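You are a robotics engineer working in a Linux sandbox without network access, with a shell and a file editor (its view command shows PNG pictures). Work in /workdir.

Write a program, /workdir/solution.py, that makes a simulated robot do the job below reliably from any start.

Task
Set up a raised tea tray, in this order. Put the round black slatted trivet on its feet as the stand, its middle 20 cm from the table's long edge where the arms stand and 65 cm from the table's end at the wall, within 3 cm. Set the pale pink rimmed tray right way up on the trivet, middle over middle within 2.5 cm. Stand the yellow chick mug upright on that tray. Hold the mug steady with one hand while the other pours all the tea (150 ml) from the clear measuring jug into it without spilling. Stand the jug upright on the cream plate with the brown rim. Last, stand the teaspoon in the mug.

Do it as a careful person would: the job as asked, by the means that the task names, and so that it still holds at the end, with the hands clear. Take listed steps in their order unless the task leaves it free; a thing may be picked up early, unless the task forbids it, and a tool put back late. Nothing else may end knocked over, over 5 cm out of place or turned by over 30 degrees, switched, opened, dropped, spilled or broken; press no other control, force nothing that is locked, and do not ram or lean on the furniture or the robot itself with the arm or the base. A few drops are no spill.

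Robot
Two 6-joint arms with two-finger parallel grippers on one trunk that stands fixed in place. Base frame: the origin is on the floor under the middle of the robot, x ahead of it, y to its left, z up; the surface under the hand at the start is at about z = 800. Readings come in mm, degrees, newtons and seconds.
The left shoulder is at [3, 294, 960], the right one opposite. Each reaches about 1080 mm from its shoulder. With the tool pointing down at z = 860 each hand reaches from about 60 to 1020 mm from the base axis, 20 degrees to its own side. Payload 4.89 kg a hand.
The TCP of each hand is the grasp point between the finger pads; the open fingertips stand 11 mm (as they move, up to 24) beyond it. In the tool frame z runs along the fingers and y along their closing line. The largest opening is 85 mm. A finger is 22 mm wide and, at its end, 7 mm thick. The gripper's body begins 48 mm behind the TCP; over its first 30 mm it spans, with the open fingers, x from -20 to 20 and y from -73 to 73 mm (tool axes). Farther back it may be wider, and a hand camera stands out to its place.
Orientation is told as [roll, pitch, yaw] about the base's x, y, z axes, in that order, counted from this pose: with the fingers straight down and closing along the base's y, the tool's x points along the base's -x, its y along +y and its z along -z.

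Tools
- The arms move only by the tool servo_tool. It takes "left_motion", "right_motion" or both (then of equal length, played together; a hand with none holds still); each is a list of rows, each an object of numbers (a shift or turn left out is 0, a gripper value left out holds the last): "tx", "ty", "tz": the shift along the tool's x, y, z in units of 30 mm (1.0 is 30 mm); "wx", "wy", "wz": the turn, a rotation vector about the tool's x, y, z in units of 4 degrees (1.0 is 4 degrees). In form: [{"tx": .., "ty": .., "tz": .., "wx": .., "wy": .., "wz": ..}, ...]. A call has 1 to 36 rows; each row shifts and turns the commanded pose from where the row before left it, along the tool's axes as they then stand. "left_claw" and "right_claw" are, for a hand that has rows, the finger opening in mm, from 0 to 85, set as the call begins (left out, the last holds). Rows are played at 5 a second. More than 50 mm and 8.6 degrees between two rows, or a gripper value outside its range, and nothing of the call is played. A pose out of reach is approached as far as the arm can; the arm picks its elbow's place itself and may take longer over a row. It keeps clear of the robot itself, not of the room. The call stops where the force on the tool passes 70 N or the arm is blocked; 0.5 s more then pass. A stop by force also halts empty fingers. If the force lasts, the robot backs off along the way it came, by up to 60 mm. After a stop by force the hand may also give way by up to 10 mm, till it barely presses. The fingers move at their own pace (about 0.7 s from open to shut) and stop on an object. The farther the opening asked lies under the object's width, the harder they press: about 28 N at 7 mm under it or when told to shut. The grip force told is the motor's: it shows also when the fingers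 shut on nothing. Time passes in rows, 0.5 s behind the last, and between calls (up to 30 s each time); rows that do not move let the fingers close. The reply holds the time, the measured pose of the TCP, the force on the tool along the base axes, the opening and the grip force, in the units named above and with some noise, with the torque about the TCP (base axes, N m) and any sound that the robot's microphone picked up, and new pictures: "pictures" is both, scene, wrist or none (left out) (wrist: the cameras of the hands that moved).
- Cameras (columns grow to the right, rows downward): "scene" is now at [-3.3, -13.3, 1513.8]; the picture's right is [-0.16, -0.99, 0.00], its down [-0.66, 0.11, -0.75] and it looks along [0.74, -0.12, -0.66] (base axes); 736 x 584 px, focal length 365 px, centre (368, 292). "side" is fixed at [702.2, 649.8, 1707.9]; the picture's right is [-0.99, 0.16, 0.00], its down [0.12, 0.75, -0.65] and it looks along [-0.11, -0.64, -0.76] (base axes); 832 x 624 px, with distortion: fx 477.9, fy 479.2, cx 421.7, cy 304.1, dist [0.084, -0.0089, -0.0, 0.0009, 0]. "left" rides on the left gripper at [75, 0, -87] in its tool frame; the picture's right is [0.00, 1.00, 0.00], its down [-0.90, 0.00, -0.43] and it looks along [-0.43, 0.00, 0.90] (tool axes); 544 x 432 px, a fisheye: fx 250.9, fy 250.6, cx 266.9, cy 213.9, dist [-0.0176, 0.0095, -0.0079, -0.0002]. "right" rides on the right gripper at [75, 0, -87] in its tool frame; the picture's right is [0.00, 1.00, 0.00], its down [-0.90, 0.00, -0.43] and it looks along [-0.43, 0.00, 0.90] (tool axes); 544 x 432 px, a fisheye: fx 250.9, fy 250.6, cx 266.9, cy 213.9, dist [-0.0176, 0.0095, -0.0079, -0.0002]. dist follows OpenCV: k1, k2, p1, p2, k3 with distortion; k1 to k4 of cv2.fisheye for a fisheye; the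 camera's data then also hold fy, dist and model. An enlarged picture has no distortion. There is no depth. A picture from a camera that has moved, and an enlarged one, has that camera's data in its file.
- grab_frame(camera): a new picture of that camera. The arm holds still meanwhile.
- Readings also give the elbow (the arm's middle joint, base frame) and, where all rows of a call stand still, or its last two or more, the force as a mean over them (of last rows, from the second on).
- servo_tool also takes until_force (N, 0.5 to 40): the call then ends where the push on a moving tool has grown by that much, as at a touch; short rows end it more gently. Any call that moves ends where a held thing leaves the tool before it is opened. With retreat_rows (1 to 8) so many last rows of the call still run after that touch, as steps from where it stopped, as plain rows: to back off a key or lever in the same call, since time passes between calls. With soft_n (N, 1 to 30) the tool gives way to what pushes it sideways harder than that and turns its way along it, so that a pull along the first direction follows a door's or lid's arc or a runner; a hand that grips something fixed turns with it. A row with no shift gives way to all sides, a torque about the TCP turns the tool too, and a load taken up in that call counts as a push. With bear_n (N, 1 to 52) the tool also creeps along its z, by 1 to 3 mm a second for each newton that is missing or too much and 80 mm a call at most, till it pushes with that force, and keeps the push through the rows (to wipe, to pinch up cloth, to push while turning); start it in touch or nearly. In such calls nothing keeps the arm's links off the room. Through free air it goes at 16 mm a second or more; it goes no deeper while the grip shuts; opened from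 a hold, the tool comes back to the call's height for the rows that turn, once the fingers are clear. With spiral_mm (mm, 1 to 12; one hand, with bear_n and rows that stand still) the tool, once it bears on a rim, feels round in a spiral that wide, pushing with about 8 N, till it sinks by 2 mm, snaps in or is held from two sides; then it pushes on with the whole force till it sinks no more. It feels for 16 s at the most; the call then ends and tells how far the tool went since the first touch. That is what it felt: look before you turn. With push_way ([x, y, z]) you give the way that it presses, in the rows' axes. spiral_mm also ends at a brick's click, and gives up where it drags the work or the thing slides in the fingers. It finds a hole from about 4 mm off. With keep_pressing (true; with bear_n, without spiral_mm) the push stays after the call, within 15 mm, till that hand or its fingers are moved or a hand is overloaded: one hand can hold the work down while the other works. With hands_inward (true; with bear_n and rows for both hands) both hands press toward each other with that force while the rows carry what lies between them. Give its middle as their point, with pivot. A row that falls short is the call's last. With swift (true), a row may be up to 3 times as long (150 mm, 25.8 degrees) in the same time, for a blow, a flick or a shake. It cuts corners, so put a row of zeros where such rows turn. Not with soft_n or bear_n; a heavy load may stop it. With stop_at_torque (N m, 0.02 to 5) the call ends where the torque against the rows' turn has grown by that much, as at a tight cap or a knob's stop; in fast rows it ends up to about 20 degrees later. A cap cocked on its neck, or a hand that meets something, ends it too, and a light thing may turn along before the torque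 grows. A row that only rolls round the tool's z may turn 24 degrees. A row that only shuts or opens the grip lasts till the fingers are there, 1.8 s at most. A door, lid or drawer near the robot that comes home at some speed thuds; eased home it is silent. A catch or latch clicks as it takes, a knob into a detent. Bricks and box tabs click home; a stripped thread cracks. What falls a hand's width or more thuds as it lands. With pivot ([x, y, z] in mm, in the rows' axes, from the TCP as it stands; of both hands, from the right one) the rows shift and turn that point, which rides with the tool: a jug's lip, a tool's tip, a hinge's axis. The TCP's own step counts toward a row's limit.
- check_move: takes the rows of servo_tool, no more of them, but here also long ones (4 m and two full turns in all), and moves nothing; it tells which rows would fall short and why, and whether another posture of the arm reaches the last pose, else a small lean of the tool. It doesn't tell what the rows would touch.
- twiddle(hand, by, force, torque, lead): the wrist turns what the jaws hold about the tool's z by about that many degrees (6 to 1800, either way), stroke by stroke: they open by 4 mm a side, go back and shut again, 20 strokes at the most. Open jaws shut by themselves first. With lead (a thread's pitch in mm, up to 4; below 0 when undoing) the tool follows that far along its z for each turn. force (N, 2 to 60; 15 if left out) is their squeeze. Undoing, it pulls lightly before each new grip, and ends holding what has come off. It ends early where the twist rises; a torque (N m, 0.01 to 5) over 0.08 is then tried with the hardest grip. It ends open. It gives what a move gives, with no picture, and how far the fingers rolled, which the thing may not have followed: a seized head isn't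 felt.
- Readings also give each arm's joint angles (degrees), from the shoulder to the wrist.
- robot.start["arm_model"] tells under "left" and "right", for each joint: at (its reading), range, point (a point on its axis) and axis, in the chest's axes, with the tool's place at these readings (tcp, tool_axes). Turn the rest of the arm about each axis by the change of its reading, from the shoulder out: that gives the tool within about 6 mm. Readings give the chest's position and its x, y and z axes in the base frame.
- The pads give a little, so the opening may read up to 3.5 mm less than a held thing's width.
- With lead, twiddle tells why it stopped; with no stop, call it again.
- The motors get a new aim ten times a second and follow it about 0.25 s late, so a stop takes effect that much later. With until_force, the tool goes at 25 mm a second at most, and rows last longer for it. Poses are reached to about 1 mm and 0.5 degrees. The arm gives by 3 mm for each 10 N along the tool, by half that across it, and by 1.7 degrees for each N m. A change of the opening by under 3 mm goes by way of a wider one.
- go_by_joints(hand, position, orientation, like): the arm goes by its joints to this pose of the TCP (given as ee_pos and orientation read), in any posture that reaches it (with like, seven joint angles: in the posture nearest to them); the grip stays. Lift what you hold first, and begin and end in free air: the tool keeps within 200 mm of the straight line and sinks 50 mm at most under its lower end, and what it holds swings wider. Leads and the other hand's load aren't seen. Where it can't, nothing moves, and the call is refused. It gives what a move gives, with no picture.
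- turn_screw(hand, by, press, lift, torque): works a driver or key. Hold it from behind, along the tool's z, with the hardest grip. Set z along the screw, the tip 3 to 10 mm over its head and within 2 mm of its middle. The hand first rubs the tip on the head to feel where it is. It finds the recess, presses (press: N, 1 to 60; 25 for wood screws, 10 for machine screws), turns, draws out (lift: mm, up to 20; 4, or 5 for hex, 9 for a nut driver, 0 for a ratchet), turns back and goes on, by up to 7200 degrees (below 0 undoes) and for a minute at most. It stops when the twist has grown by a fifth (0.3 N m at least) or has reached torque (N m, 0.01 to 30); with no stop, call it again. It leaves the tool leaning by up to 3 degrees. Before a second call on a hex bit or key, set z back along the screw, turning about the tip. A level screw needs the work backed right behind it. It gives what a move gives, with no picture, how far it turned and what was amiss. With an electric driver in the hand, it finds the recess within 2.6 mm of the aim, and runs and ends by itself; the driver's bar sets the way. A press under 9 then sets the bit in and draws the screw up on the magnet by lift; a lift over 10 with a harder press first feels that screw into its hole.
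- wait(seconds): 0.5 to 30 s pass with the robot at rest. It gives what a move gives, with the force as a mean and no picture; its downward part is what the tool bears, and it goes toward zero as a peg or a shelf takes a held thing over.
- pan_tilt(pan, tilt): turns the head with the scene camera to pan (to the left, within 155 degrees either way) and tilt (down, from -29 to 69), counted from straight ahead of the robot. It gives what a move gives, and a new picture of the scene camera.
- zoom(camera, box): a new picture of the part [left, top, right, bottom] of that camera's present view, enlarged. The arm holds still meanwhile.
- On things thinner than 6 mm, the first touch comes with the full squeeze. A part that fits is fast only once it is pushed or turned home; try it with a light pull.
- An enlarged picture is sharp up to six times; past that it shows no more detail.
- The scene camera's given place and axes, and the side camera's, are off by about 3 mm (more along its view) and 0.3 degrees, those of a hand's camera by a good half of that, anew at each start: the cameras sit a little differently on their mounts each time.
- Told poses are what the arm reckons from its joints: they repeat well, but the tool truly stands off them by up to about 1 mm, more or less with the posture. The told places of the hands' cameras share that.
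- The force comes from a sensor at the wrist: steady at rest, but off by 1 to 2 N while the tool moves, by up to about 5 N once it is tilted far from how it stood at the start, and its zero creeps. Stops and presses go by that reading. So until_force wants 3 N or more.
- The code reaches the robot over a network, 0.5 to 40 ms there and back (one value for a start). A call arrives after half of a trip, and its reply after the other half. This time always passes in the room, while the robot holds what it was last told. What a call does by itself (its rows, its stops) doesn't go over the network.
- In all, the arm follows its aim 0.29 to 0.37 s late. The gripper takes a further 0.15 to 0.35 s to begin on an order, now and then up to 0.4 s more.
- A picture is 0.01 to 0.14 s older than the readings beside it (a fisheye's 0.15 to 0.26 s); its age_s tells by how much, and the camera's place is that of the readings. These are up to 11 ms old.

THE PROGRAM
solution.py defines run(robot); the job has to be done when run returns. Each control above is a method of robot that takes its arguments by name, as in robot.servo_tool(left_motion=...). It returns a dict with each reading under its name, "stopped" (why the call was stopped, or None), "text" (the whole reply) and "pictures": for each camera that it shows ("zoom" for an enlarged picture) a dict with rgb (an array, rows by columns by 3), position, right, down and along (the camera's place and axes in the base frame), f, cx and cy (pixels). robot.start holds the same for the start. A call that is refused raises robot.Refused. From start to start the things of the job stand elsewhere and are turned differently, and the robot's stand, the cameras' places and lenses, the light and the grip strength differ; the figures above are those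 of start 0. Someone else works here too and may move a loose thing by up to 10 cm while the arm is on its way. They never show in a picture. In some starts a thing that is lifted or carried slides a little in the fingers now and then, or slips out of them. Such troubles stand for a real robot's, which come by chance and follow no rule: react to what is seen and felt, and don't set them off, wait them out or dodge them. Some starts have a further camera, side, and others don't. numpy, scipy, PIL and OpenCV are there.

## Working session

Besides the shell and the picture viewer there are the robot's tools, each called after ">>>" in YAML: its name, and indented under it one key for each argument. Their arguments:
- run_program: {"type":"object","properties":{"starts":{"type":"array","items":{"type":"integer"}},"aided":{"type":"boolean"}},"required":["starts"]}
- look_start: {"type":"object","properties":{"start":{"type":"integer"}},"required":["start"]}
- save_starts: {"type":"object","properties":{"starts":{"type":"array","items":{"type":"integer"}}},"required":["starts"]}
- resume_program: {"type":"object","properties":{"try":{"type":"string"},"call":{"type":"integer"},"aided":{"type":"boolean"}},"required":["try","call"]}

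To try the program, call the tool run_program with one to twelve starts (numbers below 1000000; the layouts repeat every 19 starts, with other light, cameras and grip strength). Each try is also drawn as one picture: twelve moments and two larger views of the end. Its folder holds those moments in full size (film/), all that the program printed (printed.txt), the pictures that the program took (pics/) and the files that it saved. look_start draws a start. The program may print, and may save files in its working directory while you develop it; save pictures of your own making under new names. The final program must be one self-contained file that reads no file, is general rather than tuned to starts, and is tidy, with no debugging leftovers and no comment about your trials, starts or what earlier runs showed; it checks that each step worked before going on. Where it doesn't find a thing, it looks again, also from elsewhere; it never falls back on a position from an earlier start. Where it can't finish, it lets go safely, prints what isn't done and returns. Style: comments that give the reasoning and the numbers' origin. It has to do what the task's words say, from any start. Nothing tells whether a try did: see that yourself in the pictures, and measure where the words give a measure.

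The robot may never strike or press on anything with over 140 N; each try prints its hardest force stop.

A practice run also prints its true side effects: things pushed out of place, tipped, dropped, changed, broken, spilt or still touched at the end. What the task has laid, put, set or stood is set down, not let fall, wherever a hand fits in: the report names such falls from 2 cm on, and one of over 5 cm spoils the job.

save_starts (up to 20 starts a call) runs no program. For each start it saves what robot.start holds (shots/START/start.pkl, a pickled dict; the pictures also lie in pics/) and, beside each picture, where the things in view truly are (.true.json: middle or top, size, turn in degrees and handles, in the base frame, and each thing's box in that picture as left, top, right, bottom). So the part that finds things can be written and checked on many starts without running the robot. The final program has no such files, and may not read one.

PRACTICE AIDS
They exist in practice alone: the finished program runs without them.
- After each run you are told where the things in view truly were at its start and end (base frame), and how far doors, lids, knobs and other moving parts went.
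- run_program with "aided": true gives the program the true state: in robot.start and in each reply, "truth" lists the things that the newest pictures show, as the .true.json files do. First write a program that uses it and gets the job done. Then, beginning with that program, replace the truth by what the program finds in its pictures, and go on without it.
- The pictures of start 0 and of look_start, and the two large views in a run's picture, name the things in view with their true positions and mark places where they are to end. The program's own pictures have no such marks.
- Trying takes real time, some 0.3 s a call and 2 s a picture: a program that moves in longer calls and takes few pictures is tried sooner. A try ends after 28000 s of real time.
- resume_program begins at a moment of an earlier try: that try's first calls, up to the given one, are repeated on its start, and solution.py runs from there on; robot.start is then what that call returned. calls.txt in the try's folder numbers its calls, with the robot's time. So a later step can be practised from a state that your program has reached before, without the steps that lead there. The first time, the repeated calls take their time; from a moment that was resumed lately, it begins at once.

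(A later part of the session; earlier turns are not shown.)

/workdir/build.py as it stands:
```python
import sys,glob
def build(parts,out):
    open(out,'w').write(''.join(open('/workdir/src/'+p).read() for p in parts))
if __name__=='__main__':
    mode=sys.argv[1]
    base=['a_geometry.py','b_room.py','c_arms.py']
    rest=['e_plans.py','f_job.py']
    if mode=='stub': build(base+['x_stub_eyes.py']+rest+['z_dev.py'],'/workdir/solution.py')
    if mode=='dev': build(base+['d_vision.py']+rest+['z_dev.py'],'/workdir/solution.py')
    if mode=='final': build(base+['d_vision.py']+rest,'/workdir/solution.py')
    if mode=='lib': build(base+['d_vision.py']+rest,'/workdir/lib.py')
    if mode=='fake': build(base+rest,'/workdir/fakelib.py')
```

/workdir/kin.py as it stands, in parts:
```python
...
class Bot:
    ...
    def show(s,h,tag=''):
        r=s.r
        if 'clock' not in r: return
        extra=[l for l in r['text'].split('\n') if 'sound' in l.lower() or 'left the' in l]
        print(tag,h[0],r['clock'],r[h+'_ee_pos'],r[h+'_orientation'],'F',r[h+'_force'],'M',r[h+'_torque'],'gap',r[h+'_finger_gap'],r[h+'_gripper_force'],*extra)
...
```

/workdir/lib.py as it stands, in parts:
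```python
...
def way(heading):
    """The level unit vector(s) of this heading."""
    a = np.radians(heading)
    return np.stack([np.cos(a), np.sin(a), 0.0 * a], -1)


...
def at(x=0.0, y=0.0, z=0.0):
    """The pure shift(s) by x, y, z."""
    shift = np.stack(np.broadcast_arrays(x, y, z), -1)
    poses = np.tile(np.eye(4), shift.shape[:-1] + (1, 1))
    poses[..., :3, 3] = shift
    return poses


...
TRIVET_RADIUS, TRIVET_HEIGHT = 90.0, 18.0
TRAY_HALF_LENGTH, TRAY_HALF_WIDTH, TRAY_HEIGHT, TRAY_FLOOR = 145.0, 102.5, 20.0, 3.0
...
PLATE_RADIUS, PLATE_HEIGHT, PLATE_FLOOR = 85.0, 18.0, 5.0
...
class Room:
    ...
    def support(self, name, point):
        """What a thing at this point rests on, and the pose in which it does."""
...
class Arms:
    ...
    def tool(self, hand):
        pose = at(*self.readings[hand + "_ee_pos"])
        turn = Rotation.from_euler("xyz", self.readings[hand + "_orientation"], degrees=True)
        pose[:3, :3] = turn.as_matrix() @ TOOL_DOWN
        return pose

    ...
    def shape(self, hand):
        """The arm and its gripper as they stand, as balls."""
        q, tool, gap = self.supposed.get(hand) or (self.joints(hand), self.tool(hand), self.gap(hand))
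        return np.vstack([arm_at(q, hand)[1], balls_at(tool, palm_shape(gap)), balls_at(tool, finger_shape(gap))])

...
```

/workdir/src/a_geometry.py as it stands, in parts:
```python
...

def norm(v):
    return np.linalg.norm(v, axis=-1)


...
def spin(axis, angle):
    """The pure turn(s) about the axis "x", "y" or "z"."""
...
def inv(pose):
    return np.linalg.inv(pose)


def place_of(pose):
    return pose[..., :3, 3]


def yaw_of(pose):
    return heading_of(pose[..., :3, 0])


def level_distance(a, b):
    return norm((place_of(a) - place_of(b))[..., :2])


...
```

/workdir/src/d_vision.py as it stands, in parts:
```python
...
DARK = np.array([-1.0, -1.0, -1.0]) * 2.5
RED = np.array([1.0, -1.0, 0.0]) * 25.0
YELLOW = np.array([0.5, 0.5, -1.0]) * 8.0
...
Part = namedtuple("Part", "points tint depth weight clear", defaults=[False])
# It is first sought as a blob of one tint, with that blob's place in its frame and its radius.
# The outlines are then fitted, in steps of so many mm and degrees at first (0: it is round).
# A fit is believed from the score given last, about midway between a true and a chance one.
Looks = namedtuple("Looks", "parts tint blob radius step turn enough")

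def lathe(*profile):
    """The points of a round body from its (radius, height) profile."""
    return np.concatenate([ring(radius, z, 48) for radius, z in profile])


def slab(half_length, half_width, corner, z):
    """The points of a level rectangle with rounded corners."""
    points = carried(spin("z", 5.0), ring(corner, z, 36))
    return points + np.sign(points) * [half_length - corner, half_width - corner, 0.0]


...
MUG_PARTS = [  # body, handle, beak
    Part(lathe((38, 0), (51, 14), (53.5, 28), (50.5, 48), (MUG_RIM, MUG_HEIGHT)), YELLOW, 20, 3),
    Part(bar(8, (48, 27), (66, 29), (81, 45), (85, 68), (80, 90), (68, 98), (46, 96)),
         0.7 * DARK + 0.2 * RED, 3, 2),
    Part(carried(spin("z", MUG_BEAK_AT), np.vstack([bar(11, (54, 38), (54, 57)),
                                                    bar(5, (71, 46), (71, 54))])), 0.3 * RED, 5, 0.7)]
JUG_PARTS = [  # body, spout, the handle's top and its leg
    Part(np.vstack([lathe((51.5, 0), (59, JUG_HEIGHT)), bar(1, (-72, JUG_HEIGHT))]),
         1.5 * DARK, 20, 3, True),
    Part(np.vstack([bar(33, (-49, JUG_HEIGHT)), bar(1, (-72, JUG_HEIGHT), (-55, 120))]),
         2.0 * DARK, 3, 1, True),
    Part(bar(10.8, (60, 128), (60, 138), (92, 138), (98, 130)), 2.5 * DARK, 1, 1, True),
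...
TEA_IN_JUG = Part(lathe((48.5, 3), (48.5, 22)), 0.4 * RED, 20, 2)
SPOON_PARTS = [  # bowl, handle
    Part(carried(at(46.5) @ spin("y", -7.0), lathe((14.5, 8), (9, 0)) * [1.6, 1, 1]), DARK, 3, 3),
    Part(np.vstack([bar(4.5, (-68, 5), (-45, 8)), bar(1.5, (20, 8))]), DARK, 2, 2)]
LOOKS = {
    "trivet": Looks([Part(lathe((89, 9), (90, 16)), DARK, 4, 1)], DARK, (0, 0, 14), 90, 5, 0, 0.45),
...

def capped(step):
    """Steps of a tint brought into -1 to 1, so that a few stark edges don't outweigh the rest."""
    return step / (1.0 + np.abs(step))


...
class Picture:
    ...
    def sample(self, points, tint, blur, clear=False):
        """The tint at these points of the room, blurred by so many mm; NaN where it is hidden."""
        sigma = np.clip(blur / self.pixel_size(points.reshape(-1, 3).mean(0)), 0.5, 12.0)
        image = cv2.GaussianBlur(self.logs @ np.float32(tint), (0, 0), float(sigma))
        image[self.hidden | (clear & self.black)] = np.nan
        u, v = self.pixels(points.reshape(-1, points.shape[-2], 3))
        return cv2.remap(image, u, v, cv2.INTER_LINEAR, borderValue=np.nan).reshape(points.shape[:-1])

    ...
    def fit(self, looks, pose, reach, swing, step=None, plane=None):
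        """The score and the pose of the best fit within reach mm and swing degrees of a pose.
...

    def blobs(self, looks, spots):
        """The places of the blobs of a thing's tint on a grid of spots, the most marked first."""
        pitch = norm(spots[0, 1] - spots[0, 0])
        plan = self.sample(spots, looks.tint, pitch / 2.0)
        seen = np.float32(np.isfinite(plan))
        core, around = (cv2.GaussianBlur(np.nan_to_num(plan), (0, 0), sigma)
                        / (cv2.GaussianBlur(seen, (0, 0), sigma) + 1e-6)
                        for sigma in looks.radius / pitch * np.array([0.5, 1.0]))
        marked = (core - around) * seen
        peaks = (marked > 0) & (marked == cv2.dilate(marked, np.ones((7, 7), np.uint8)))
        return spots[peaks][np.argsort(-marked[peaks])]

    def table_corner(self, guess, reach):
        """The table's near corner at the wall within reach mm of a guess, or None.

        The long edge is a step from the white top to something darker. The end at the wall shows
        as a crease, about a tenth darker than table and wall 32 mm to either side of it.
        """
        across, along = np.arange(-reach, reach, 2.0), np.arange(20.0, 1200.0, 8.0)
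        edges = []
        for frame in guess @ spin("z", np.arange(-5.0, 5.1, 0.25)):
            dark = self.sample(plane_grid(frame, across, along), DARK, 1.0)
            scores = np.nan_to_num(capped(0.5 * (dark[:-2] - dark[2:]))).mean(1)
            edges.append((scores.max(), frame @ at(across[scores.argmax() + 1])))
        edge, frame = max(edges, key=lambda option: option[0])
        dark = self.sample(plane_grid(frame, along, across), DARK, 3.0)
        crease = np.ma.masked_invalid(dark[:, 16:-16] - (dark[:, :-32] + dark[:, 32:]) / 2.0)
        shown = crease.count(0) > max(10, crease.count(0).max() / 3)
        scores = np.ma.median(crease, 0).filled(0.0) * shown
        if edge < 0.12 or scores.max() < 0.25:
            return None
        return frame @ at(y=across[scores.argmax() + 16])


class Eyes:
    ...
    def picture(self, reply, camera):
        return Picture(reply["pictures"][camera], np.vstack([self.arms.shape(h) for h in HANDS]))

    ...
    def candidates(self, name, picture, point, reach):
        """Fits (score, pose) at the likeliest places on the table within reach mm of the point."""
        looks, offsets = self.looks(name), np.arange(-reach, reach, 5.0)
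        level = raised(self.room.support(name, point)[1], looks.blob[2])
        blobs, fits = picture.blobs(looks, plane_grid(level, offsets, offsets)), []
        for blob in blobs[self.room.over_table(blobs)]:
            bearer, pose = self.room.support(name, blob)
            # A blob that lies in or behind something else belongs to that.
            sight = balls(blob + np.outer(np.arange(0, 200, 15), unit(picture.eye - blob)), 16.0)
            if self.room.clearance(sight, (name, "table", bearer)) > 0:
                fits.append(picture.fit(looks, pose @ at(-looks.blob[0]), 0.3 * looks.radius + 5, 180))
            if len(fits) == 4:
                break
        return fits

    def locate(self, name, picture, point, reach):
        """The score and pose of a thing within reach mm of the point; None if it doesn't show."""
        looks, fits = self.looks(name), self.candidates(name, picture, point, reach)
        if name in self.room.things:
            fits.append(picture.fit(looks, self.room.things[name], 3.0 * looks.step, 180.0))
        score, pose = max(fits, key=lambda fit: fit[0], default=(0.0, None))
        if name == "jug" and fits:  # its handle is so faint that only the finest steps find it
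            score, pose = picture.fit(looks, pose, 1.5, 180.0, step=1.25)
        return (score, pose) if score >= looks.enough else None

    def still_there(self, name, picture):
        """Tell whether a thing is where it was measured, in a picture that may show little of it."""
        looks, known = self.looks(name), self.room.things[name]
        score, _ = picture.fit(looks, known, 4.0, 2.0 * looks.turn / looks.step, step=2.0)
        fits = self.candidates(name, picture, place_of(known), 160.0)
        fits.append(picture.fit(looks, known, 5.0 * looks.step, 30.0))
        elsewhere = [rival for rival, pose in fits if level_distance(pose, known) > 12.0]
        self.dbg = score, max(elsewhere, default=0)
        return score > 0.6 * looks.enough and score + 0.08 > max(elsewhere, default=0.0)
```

View /workdir/view/a.png

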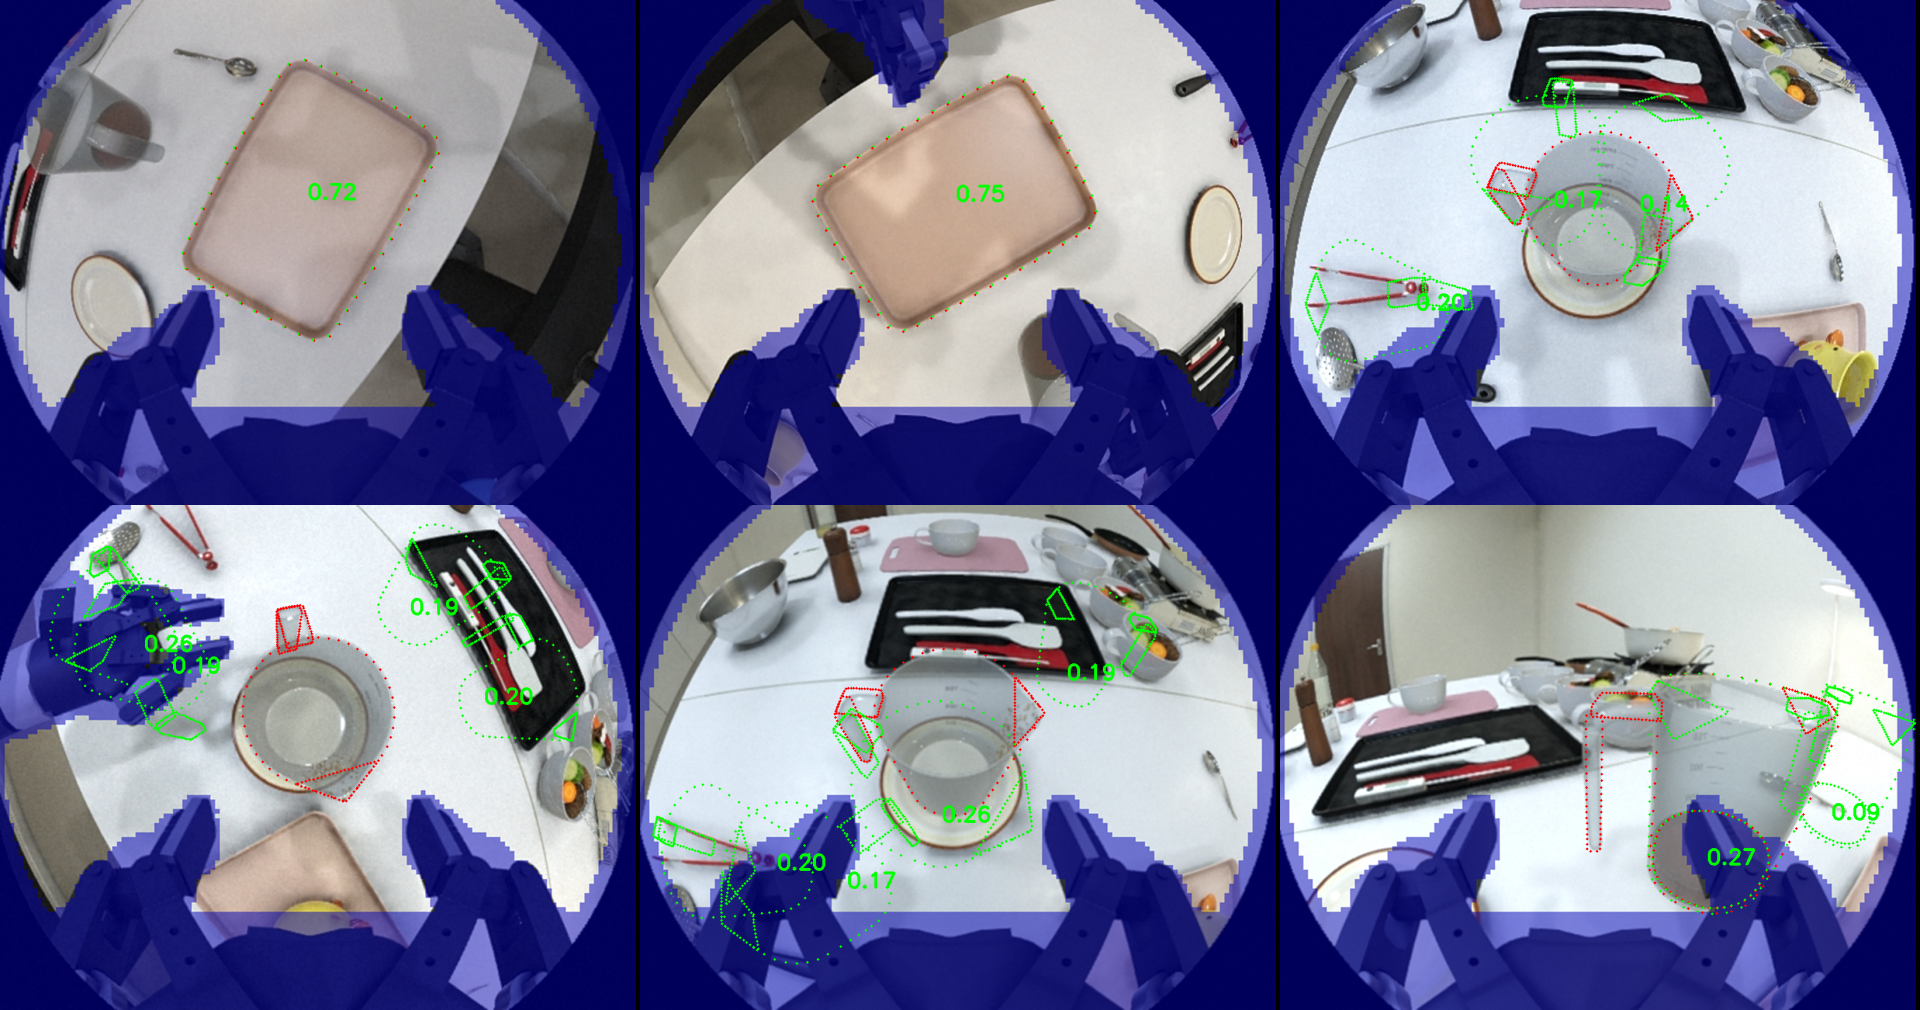

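```bash
cd /workdir; python - <<'E'
s=open('/workdir/src/d_vision.py').read()
s=s.replace('''        plan = self.sample(spots, looks.tint, pitch / 2.0)
        seen = np.float32(np.isfinite(plan))
        core, around = (cv2.GaussianBlur(np.nan_to_num(plan), (0, 0), sigma)
''','''        plan = np.ma.masked_invalid(self.sample(spots, looks.tint, pitch / 2, looks.parts[-1].clear))
        seen = np.float32(~np.ma.getmaskarray(plan))
        plan = np.float32(capped(0.5 * (plan - np.ma.median(plan))).filled(0.0))
        core, around = (cv2.GaussianBlur(plan, (0, 0), sigma)
''')
i=s.index('    def locate(')
s=s[:i]+'''    def locate(self, name, picture, point, reach):
        """The score and pose of a thing within reach mm of the point; None if it doesn't show."""
        looks, fits = self.looks(name), self.candidates(name, picture, point, reach)
        if name in self.room.things:
            fits.append(picture.fit(looks, self.room.things[name], 3.0 * looks.step, 180.0))
        if not fits:
            return None
        pose = max(fits, key=first)[1]
        pose = self.room.support(name, place_of(pose))[1] @ spin("z", yaw_of(pose))
        score, pose = picture.fit(looks, pose, 3.0 * looks.step, 2.0 * looks.turn)
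        if name == "jug":  # its handle is so faint that only the finest steps are sure to find it
            score, pose = picture.fit(looks, pose, 1.5, 180.0, step=1.25)
        return (score, pose) if score >= looks.enough else None

    def still_there(self, name, picture):
        """Tell whether a thing is where it was measured, from a picture that may show little of it.

        Such a picture measures less well than one from above, so the pose is changed only where
        the thing clearly is elsewhere.
        """
        looks, known = self.looks(name), self.room.things[name]
        score, _ = picture.fit(looks, known, 4.0, 2.0 * looks.turn / looks.step, step=2.0)
        fits = self.candidates(name, picture, place_of(known), 160.0)
        fits.append(picture.fit(looks, known, 60.0, 20.0))
        rival, pose = max((fit for fit in fits if level_distance(fit[1], known) > 12.0),
                          key=first, default=(0.0, None))
        self.dbg = score, rival
        if rival > max(score + 0.04, looks.enough):
            self.room.things[name] = pose
        return score > max(rival - 0.04, 0.7 * looks.enough)

    def slid(self, hand, picture):
        """The score and the tool's pose in the frame of what it holds, as the picture shows it.

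        A thing can only slide between the pads: along the tool's x and z, and round its y.
        """
        (name, grasp), tool = self.arms.holding[hand], self.arms.tool(hand)
        score, pose = picture.fit(self.looks(name), tool @ inv(grasp), 15.0, 25.0, step=2.5,
                                  plane=tool @ spin("x", 90.0))
        return score, inv(pose) @ tool
'''
s=s.replace('key=lambda option: option[0]','key=first')
open('/workdir/src/d_vision.py','w').write(s)
s=open('/workdir/src/e_plans.py').read()
s=s.replace('key=lambda option: option[0]','key=first')
open('/workdir/src/e_plans.py','w').write(s)
s=open('/workdir/src/a_geometry.py').read()
s=s.replace('''def norm(v):''','''def first(option):
    """Options are tuples that begin with their cost or score."""
    return option[0]


def norm(v):''')
open('/workdir/src/a_geometry.py','w').write(s)
E
python build.py lib; (python t8.py inspect '01[34]*' > o1.txt & python t8.py close '01[34]*' > o2.txt; wait); cat o1.txt o2.txt;  python t14.py '01[34]*' | grep -E "true|false"
```

```text
empty jug 10 score min 0.00 med 0.29 | err med 25.9 max 290.7 | yaw med 26.4 max 121.3 t 0.8 ['014_start6/p100_right.pkl', '014_start12/p109_left.pkl', '013_start5/p083_left.pkl']
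jug 18 score min 0.54 med 0.60 | err med 1.9 max 4.4 | yaw med 0.2 max 0.9 t 1.1 ['014_start1/p067_left.pkl', '014_start4/p063_right.pkl', '014_start1/p067_left.pkl']
mug 36 score min 0.00 med 0.60 | err med 1.8 max 5.7 | yaw med 0.5 max 2.3 t 0.4 ['014_start6/p104_right.pkl', '014_start3/p034_right.pkl', '013_start0/p033_right.pkl']
plate 18 score min 0.83 med 0.87 | err med 2.1 max 3.8 | yaw med 0.0 max 0.0 t 0.0 ['014_start6/p050_left.pkl', '014_start4/p077_left.pkl', '013_start0/p048_left.pkl']
spoon 15 score min 0.56 med 0.65 | err med 1.7 max 5.1 | yaw med 0.5 max 1.1 t 0.7 ['014_start8/p121_right.pkl', '014_start4/p115_right.pkl', '014_start3/p104_right.pkl']
tray 21 score min 0.40 med 0.73 | err med 2.1 max 43.3 | yaw med 0.1 max 0.4 t 0.2 ['014_start9/p031_right.pkl', '014_start9/p031_right.pkl', '014_start3/p019_right.pkl']
trivet 20 score min 0.77 med 0.86 | err med 2.1 max 3.6 | yaw med 0.0 max 0.0 t 0.0 ['013_start0/p008_left.pkl', '013_start5/p017_left.pkl', '013_start0/p008_left.pkl']
[513. 136.   0.] [530. 134.   0.] [347. 152.   0.] [526. 138.   0.] [136. 505.   0.] [542. 162.   0.] [429. 580.   0.] [ 112. 1042.    0.] [510. 124.   0.] [471. 612.   0.] trivet true [0.87 0.85 0.81 0.87 0.79 0.82 0.83 0.7  0.78 0.81] 
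   false [0.31 0.28 0.3  0.32 0.23 0.34 0.26 0.41 0.29 0.35] t 0.2
tray true [0.66 0.71 0.71 0.72 0.7  0.74 0.71 0.71 0.74 0.69] 
   false [0.19 0.16 0.36 0.2  0.19 0.22 0.16 0.17 0.2  0.21] t 0.5
mug true [0.51 0.42 0.49 0.53 0.56 0.48 0.49 0.36 0.56 0.52] 
   false [0.28 0.21 0.23 0.2  0.25 0.2  0.2  0.2  0.23 0.3 ] t 1.1
plate true [0.87 0.87 0.92 0.91 0.77 0.69 0.73 0.86 0.86 0.65] 
   false [0.16 0.22 0.2  0.22 0.14 0.25 0.21 0.22 0.21 0.23] t 0.1
jug true [0.36 0.34 0.4  0.33 0.43 0.35 0.39 0.37 0.38 0.42] 
   false [0.16 0.15 0.15 0.15 0.22 0.14 0.2  0.16 0.18 0.13] t 1.7
spoon true [0.6  0.55 0.53 0.53 0.43 0.54 0.47 0.42 0.44 0.54] 
   false [0.29 0.36 0.23 0.4  0.14 0.14 0.13 0.29 0.38 0.15] t 1.2Traceback (most recent call last):
  File "/workdir/t8.py", line 16, in <module>
    E.room.things[name]=at(*(3*way(rng.uniform(0,360))))@T@spin('z',rng.normal()*1);ok=E.still_there(name,P);a=E.dbg;missed=[]
                                                                                       ~~~~~~~~~~~~~^^^^^^^^
  File "/workdir/lib.py", line 857, in still_there
    fits.append(picture.fit(looks, known, 60.0, 20.0))
                ~~~~~~~~~~~^^^^^^^^^^^^^^^^^^^^^^^^^^
  File "/workdir/lib.py", line 750, in fit
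    scores = self.match(looks.parts, poses, shifts, max(step, finest))
  File "/workdir/lib.py", line 730, in match
    inside, outside = self.sample(pairs[:, :, None] + shifts[:, None], part.tint,
                      ~~~~~~~~~~~^^^^^^^^^^^^^^^^^^^^^^^^^^^^^^^^^^^^^^^^^^^^^^^^
                                  0.4 * span, part.clear)
                                  ^^^^^^^^^^^^^^^^^^^^^^^
  File "/workdir/lib.py", line 718, in sample
    return cv2.remap(image, u, v, cv2.INTER_LINEAR, borderValue=np.nan).reshape(points.shape[:-1])
           ~~~~~~~~~^^^^^^^^^^^^^^^^^^^^^^^^^^^^^^^^^^^^^^^^^^^^^^^^^^^
cv2.error: OpenCV(4.12.0) /io/opencv/modules/imgproc/src/imgwarp.cpp:1713: error: (-215:Assertion failed) dst.cols < SHRT_MAX && dst.rows < SHRT_MAX && src.cols < SHRT_MAX && src.rows < SHRT_MAX in function 'remap'
```

```bash
cd /workdir; python - <<'E'
s=open('/workdir/src/d_vision.py').read()
i=s.index('LOOKS = {');j=s.index('def capped')
s=s[:i]+'''TRIVET_RING = Part(lathe((89, 9), (TRIVET_RADIUS, 16)), DARK, 4, 1)
TRAY_SHELL = Part(np.vstack([slab(144.5, 102, 24, TRAY_HEIGHT), slab(139, 96, 18, 0)]), RED, 20, 1)
PLATE_RIM = Part(lathe((PLATE_RADIUS, 16)), RED + YELLOW, 2.5, 1)
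LOOKS = {
    "trivet": Looks([TRIVET_RING], 1, DARK, (0, 0, 14), 90, 5, 0, 0.5),
    "tray": Looks([TRAY_SHELL], 0, RED, (0, 0, 10), 120, 10, 6, 0.45),
    "mug": Looks(MUG_PARTS, 1, YELLOW, (0, 0, 80), 70, 6, 10, 0.36),
    "jug": Looks([TEA_IN_JUG] + JUG_PARTS, 2, RED, (0, 0, 15), 70, 5, 10, 0.28),
    "empty jug": Looks(JUG_PARTS, 1, DARK, (0, 0, 60), 70, 5, 10, 0.28),
    "plate": Looks([PLATE_RIM], 1, YELLOW, (0, 0, 10), 100, 4, 0, 0.5),
    "spoon": Looks(SPOON_PARTS, 0, DARK, (46.5, 0, 5), 18, 3, 3, 0.38),
}


'''+s[j:]
s=s.replace('''# It is first sought as a blob of one tint, with that blob's place in its frame and its radius.
# The outlines are then fitted, in steps of so many mm and degrees at first (0: it is round).
# A fit is believed from the score given last, about midway between a true and a chance one.
Looks = namedtuple("Looks", "parts tint blob radius step turn enough")''','''# Its looks: the parts, and how many of the first of them are round; the tint, place and radius of
# the blob that it is first sought as; the first steps of a fit in mm and degrees (0 if it is all
# round); and the score from which a fit is believed, about midway between a true and a chance one.
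Looks = namedtuple("Looks", "parts round tint blob radius step turn enough")''')
s=s.replace('''        return cv2.remap(image, u, v, cv2.INTER_LINEAR, borderValue=np.nan).reshape(points.shape[:-1])
''','''        values = [cv2.remap(image, u[i:i + 30000], v[i:i + 30000], cv2.INTER_LINEAR, borderValue=np.nan)
                  for i in range(0, len(u), 30000)]  # remap takes no more rows at once
        return np.concatenate(values).reshape(points.shape[:-1])
''')
s=s.replace('''    def blobs(self''','''    def seek(self, looks, pose):
        """The best fit about a roughly known place, turned any way. Round parts need no turning."""
        if not looks.round:
            return self.fit(looks, pose, 0.6 * looks.radius, 180.0)
        body = looks._replace(parts=looks.parts[:looks.round], turn=0)
        return self.fit(looks, self.fit(body, pose, looks.radius, 0.0)[1], looks.step, 180.0)

    def blobs(self''')
s=s.replace("fits.append(picture.fit(looks, pose @ at(-looks.blob[0]), 0.3 * looks.radius + 5, 180))","fits.append(picture.seek(looks, pose @ at(-looks.blob[0])))")
s=s.replace("fits.append(picture.fit(looks, self.room.things[name], 3.0 * looks.step, 180.0))","fits.append(picture.seek(looks, self.room.things[name]))")
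s=s.replace("fits.append(picture.fit(looks, known, 60.0, 20.0))","fits.append(picture.seek(looks, known))")
s=s.replace("looks.parts[-1].clear","looks.parts[0].clear")
open('/workdir/src/d_vision.py','w').write(s)
E
python build.py lib; (python t8.py inspect '01[34]*' > o1.txt & python t8.py close '01[34]*' > o2.txt; wait); cat o1.txt o2.txt;  python t14.py '01[34]*' | grep -E "true|false"
```

```text
empty jug 10 score min 0.00 med 0.41 | err med 3.2 max 13.0 | yaw med 0.6 max 95.0 t 0.6 ['013_start5/p083_left.pkl', '014_start1/p099_left.pkl', '014_start16/p100_left.pkl']
jug 18 score min 0.54 med 0.60 | err med 1.9 max 4.4 | yaw med 0.2 max 0.9 t 0.7 ['014_start1/p067_left.pkl', '014_start4/p063_right.pkl', '014_start1/p067_left.pkl']
mug 36 score min 0.00 med 0.60 | err med 1.9 max 5.7 | yaw med 0.5 max 2.3 t 0.3 ['014_start6/p104_right.pkl', '014_start3/p034_right.pkl', '013_start0/p033_right.pkl']
plate 18 score min 0.83 med 0.87 | err med 2.1 max 3.7 | yaw med 0.0 max 0.0 t 0.1 ['014_start6/p050_left.pkl', '014_start4/p077_left.pkl', '013_start0/p048_left.pkl']
spoon 15 score min 0.56 med 0.65 | err med 1.7 max 5.1 | yaw med 0.5 max 1.1 t 0.7 ['014_start8/p121_right.pkl', '014_start4/p115_right.pkl', '014_start3/p104_right.pkl']
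tray 21 score min 0.69 med 0.73 | err med 2.0 max 3.9 | yaw med 0.1 max 0.5 t 0.3 ['013_start5/p019_right.pkl', '014_start3/p019_right.pkl', '014_start8/p019_right.pkl']
trivet 20 score min 0.77 med 0.86 | err med 2.1 max 3.6 | yaw med 0.0 max 0.0 t 0.1 ['013_start0/p008_left.pkl', '013_start5/p017_left.pkl', '013_start0/p008_left.pkl']
jug 18 score min 0.27 med 0.36 margin min 0.07
mug 21 score min 0.42 med 0.58 margin min 0.20
spoon 15 score min 0.53 med 0.64 margin min 0.19
tray 11 score min 0.58 med 0.65 margin min 0.19
trivet 10 score min 0.37 med 0.52 margin min 0.15
[513. 136.   0.] [530. 134.   0.] [347. 152.   0.] [526. 138.   0.] [136. 505.   0.] [542. 162.   0.] [429. 580.   0.] [ 112. 1042.    0.] [510. 124.   0.] [471. 612.   0.] trivet true [0.87 0.85 0.81 0.87 0.79 0.82 0.83 0.7  0.78 0.81] 
   false [0.67 0.72 0.53 0.3  0.32 0.76 0.27 0.66 0.3  0.76] t 0.3
tray true [0.66 0.71 0.71 0.72 0.7  0.74 0.71 0.71 0.74 0.69] 
   false [0.22 0.33 0.29 0.29 0.23 0.24 0.21 0.22 0.2  0.26] t 0.9
mug true [0.51 0.43 0.49 0.53 0.55 0.48 0.49 0.52 0.56 0.51] 
   false [0.21 0.2  0.19 0.22 0.21 0.21 0.2  0.2  0.18 0.21] t 0.8
plate true [0.87 0.87 0.92 0.91 0.77 0.69 0.72 0.86 0.86 0.65] 
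   false [0.25 0.25 0.21 0.22 0.21 0.23 0.21 0.24 0.21 0.26] t 0.2
jug true [0.36 0.35 0.4  0.33 0.42 0.35 0.39 0.37 0.38 0.42] 
   false [0.15 0.2  0.15 0.17 0.16 0.17 0.17 0.17 0.18 0.19] t 1.1
spoon true [0.6  0.55 0.53 0.53 0.43 0.54 0.47 0.42 0.44 0.54] 
   false [0.29 0.36 0.23 0.4  0.14 0.14 0.13 0.29 0.38 0.15] t 1.1
```

```bash
cd /workdir; ls; wc -l src/*.py; cat build.py; cat src/a_geometry.py
```

```text
__pycache__
build.py
data.py
dev.py
ev.py
f1.txt
f2.txt
fake.py
fakelib.py
kin.py
lib.py
mont.py
o1.txt
o2.txt
pics
runs
shots
showrun.py
solution.py
src
start0
t10.py
t11.py
t12.py
t13.py
t14.py
t15.py
t16.py
t17.py
t6.py
t7.py
t8.py
t9.py
t_overlay.py
tools_truth.py
truthpose.py
view
  262 src/a_geometry.py
  120 src/b_room.py
  195 src/c_arms.py
  306 src/d_vision.py
  190 src/e_plans.py
  336 src/f_job.py
   46 src/x_stub_eyes.py
   49 src/z_dev.py
 1504 total
import sys,glob
def build(parts,out):
    open(out,'w').write(''.join(open('/workdir/src/'+p).read() for p in parts))
if __name__=='__main__':
    mode=sys.argv[1]
    base=['a_geometry.py','b_room.py','c_arms.py']
    rest=['e_plans.py','f_job.py']
    if mode=='stub': build(base+['x_stub_eyes.py']+rest+['z_dev.py'],'/workdir/solution.py')
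    if mode=='dev': build(base+['d_vision.py']+rest+['z_dev.py'],'/workdir/solution.py')
    if mode=='final': build(base+['d_vision.py']+rest,'/workdir/solution.py')
    if mode=='lib': build(base+['d_vision.py']+rest,'/workdir/lib.py')
    if mode=='fake': build(base+rest,'/workdir/fakelib.py')
"""Set up a raised tea tray: trivet, tray, mug, tea, jug on its plate, spoon in the mug.

The head camera finds the table and the things on it; a hand's camera measures each thing again
just before it is touched. Every move is first checked against a simple model of the room, and
every step is checked afterwards and done again if it did not work.

Lengths are in mm, angles in degrees and forces in N. A pose is a 4 x 4 matrix in the base frame.
A thing's frame has its origin in the middle of its underside, with z up.
"""
import warnings
from collections import namedtuple
from contextlib import contextmanager

import cv2
import numpy as np
from scipy.ndimage import maximum_filter1d, uniform_filter1d
from scipy.spatial.transform import Rotation

# A level tool is the singular case of roll, pitch and yaw; the angles given for it are still right.
warnings.filterwarnings("ignore", message="Gimbal lock")


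class Trouble(Exception):
    """An attempt did not work; the message says why."""


# ------------------------------------------------------------------------------------ geometry

UP = np.array([0.0, 0.0, 1.0])
TOOL_DOWN = np.diag([-1.0, 1.0, -1.0])  # the tool's axes at roll = pitch = yaw = 0
TABLE_Z = 800.0


def first(option):
    """Options are tuples that begin with their cost or score."""
    return option[0]


def norm(v):
    return np.linalg.norm(v, axis=-1)


def unit(v):
    v = np.asarray(v, float)
    return v / np.maximum(norm(v), 1e-9)[..., None]


def grid(*axes):
    """All combinations of the values given for each axis."""
    return [np.ravel(axis) for axis in np.meshgrid(*[np.asarray(a, float) for a in axes], indexing="ij")]


def way(heading):
    """The level unit vector(s) of this heading."""
    a = np.radians(heading)
    return np.stack([np.cos(a), np.sin(a), 0.0 * a], -1)


def heading_of(v):
    return np.degrees(np.arctan2(v[..., 1], v[..., 0]))


def wrapped(angle):
    return (angle + 180.0) % 360.0 - 180.0


def at(x=0.0, y=0.0, z=0.0):
    """The pure shift(s) by x, y, z."""
    shift = np.stack(np.broadcast_arrays(x, y, z), -1)
    poses = np.tile(np.eye(4), shift.shape[:-1] + (1, 1))
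    poses[..., :3, 3] = shift
    return poses


def spin(axis, angle):
    """The pure turn(s) about the axis "x", "y" or "z"."""
    a = np.radians(angle)
    i, j = {"x": (1, 2), "y": (2, 0), "z": (0, 1)}[axis]
    poses = at(0.0 * a)
    poses[..., i, i] = poses[..., j, j] = np.cos(a)
    poses[..., j, i], poses[..., i, j] = np.sin(a), -np.sin(a)
    return poses


def placed(x, y, z, yaw):
    """The pose(s) of an upright thing."""
    return at(x, y, z) @ spin("z", yaw)


def aim(heading, lean=0.0, flip=False):
    """A tool whose fingers lean from straight down toward the heading and close across it.

    The hand's camera is then behind and under the fingers, or above them with flip.
    """
    return spin("z", heading) @ spin("y", 180.0 - lean) @ spin("z", 180.0 * flip)


def inv(pose):
    return np.linalg.inv(pose)


def place_of(pose):
    return pose[..., :3, 3]


def yaw_of(pose):
    return heading_of(pose[..., :3, 0])


def level_distance(a, b):
    return norm((place_of(a) - place_of(b))[..., :2])


def raised(pose, height):
    return at(z=height) @ pose


def backed(pose, length):
    """The tool drawn back along its fingers."""
    return pose @ at(z=-np.asarray(length, float))


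def carried(pose, points):
    """Points given in the frame(s) of pose, in the base frame."""
    return points @ np.swapaxes(pose[..., :3, :3], -1, -2) + pose[..., None, :3, 3]


def angle_between(a, b):
    trace = (a[..., :3, :3] * b[..., :3, :3]).sum((-1, -2))
    return np.degrees(np.arccos(np.clip((trace - 1) / 2, -1, 1)))


def between(a, b, share):
    """The pose(s) that share of the straight way from pose a to pose b."""
    share = np.asarray(share, float)[..., None]
    turn = Rotation.from_matrix(a[:3, :3].T @ b[:3, :3]).as_rotvec()
    poses = at(*np.moveaxis(place_of(a) + share * (place_of(b) - place_of(a)), -1, 0))
    poses[..., :3, :3] = a[:3, :3] @ Rotation.from_rotvec(share * turn).as_matrix()
    return poses


def line(*corners, step=12.0):
    """Poses along straight legs through the corners, at most step mm and 4 degrees apart."""
    legs = [corners[0][None]]
    for a, b in zip(corners, corners[1:]):
        count = int(max(norm(place_of(b) - place_of(a)) / step, angle_between(a, b) / 4.0)) + 1
        legs.append(between(a, b, np.arange(1, count + 1) / count))
    return np.concatenate(legs)


def ring(radius, z, count):
    return radius * way(np.arange(count) * 360.0 / count) + z * UP


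def balls(points, radius):
    """Rows of x, y, z, radius: the shape in which arms and loads are checked for room."""
    points = np.asarray(points, float)
    return np.concatenate([points, np.broadcast_to(radius, points.shape[:-1])[..., None]], -1)


def balls_at(pose, shape):
    return balls(carried(pose, shape[:, :3]), shape[:, 3])


# ------------------------------------------------------------------------------------ the arms

# Lengths and joint ranges as robot.start["arm_model"] gives them, without the fixed third joint.
HANDS = ("left", "right")
SIDE = {"left": 1.0, "right": -1.0}
UPPER_ARM, FOREARM, WRIST_SIDE, WRIST_LINK, TOOL_LENGTH = 425.0, 392.0, 134.0, 100.0, 242.0
JOINT_LOW = np.array([-170.0, -95.0, 2.0, -66.0, -170.0, -175.0])
JOINT_HIGH = np.array([170.0, 112.0, 164.0, 273.0, 170.0, 175.0])
CAMERA_IN_TOOL = at(75.0, 0.0, -87.0) @ spin("y", -25.5)  # its z is the line of sight


def other(hand):
    return HANDS[hand == "left"]


def arm_base(hand):
    return np.array([60.0, 420.0 * SIDE[hand], 960.0])


def joints_for(poses, hand, posture):
    """Joint angles for tool poses, and how many degrees they keep from limits (< 0: no reach).

    Posture +1 is the one of the start, for a hand that points down; -1 has the wrist turned
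    over, which keeps it off the table when the hand is level. The fifth joint has that sign.
    """
    side, x, z = SIDE[hand], poses[..., :3, 0], poses[..., :3, 2]
    wrist = place_of(poses) - TOOL_LENGTH * z - arm_base(hand)
    offset = WRIST_SIDE / np.maximum(norm(wrist[..., :2]), WRIST_SIDE)
    swing = heading_of(wrist) + side * np.degrees(np.arcsin(offset))
    ahead, across = way(swing), way(swing + 90.0)
    bend = posture * np.arccos(np.clip(-side * (z * across).sum(-1), -1, 1))
    pitch = np.arctan2(-(z * ahead).sum(-1), -z[..., 2]) + (posture < 0) * np.pi
    link = np.cos(pitch)[..., None] * ahead - np.sin(pitch)[..., None] * UP
    end = wrist - WRIST_LINK * link
    out, up = (end * ahead).sum(-1), end[..., 2]
    cosine = (out ** 2 + up ** 2 - UPPER_ARM ** 2 - FOREARM ** 2) / (2 * UPPER_ARM * FOREARM)
    elbow = np.arccos(np.clip(cosine, -1, 1))
    shoulder = np.arctan2(out, up) - np.arctan2(FOREARM * np.sin(elbow),
                                                UPPER_ARM + FOREARM * np.cos(elbow))
    roll = -side * np.arctan2((np.cross(x, link) * z).sum(-1), -(link * x).sum(-1))
    q = np.degrees(np.stack([-side * np.radians(swing), shoulder, elbow,
                             shoulder + elbow - pitch, bend, roll], -1))
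    q[..., 3] = wrapped(q[..., 3] - 103.5) + 103.5  # about the middle of its range
    spare = np.minimum(q - JOINT_LOW, JOINT_HIGH - q).min(-1) - 5.0
    # A stretched elbow, a straight wrist and a wrist over the base axis are singular.
    singular = np.minimum.reduce([q[..., 2] - 18.0, 72.0 - np.abs(np.abs(q[..., 4]) - 90.0),
                                  100.0 * (0.75 - offset)])
    return q, np.minimum(spare, singular)


def arm_at(q, hand):
    """The tool pose(s) at these joint angles, and the arm's links as balls."""
    side, q = SIDE[hand], np.asarray(q, float)
    ahead, across = way(-side * q[..., 0]), way(90.0 - side * q[..., 0])
    inward = -side * across

    def pointing(angle):
        return np.sin(angle) * ahead + np.cos(angle) * UP

    _, shoulder, elbow, first, bend, roll = np.moveaxis(np.radians(q)[..., None], -2, 0)
    pitch = shoulder + elbow - first
    link = pointing(pitch + np.pi / 2)
    z = np.cos(bend) * inward - np.sin(bend) * pointing(pitch)
    x = -np.cos(roll) * link + np.sin(side * roll) * np.cross(z, link)
    base = arm_base(hand) + 0.0 * ahead
    knee = base + UPPER_ARM * pointing(shoulder)
    end = knee + FOREARM * pointing(shoulder + elbow)
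    corner = end + WRIST_SIDE * inward
    wrist = corner + WRIST_LINK * link
    pose = at(*np.moveaxis(wrist + TOOL_LENGTH * z, -1, 0))
    pose[..., :3, :3] = np.stack([x, np.cross(z, x), z], -1)
    # From, to, radius, number of balls: the housings and tubes as they measure in the pictures.
    tubes = [(base + 138 * inward, knee + 138 * inward, 62, 7),
             (knee + 170 * inward, knee, 68, 3), (knee, end, 48, 8),
             (end - 20 * inward, corner, 47, 4), (corner - 25 * link, wrist, 47, 4),
             (wrist - 20 * z, wrist + 135 * z, 45, 5)]
    links = [balls(np.moveaxis(np.linspace(a, b, n), 0, -2), r) for a, b, r, n in tubes]
    return pose, np.concatenate(links, -2)


def fingertip(gap):
    """How far the fingertips stand beyond the TCP; they swing forward as they close."""
    return np.interp(gap, [20.0, 55.0, 85.0], [24.0, 20.0, 11.0])


def finger_shape(gap):
    tip, pad = fingertip(gap), gap / 2
    one = np.array([[-5, pad + 4, tip - 6, 6], [5, pad + 4, tip - 6, 6],
                    [0, pad + 6, tip - 21, 12], [0, pad + 13, tip - 42, 15]])
    return np.concatenate([one, one * [1, -1, 1, 1]])


def palm_shape(gap):
    """The gripper behind its fingers: knuckles, body and camera."""
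    knuckle = np.array([[0, 32 + 0.3 * gap, -46, 17], [0, 40 + 0.18 * gap, -68, 20],
                        [0, 32, -90, 24]])
    body = np.array([[0, 0, -74, 28], [78, 0, -103, 30], [48, 0, -112, 22]])
    return np.concatenate([knuckle, knuckle * [1, -1, 1, 1], body])
```

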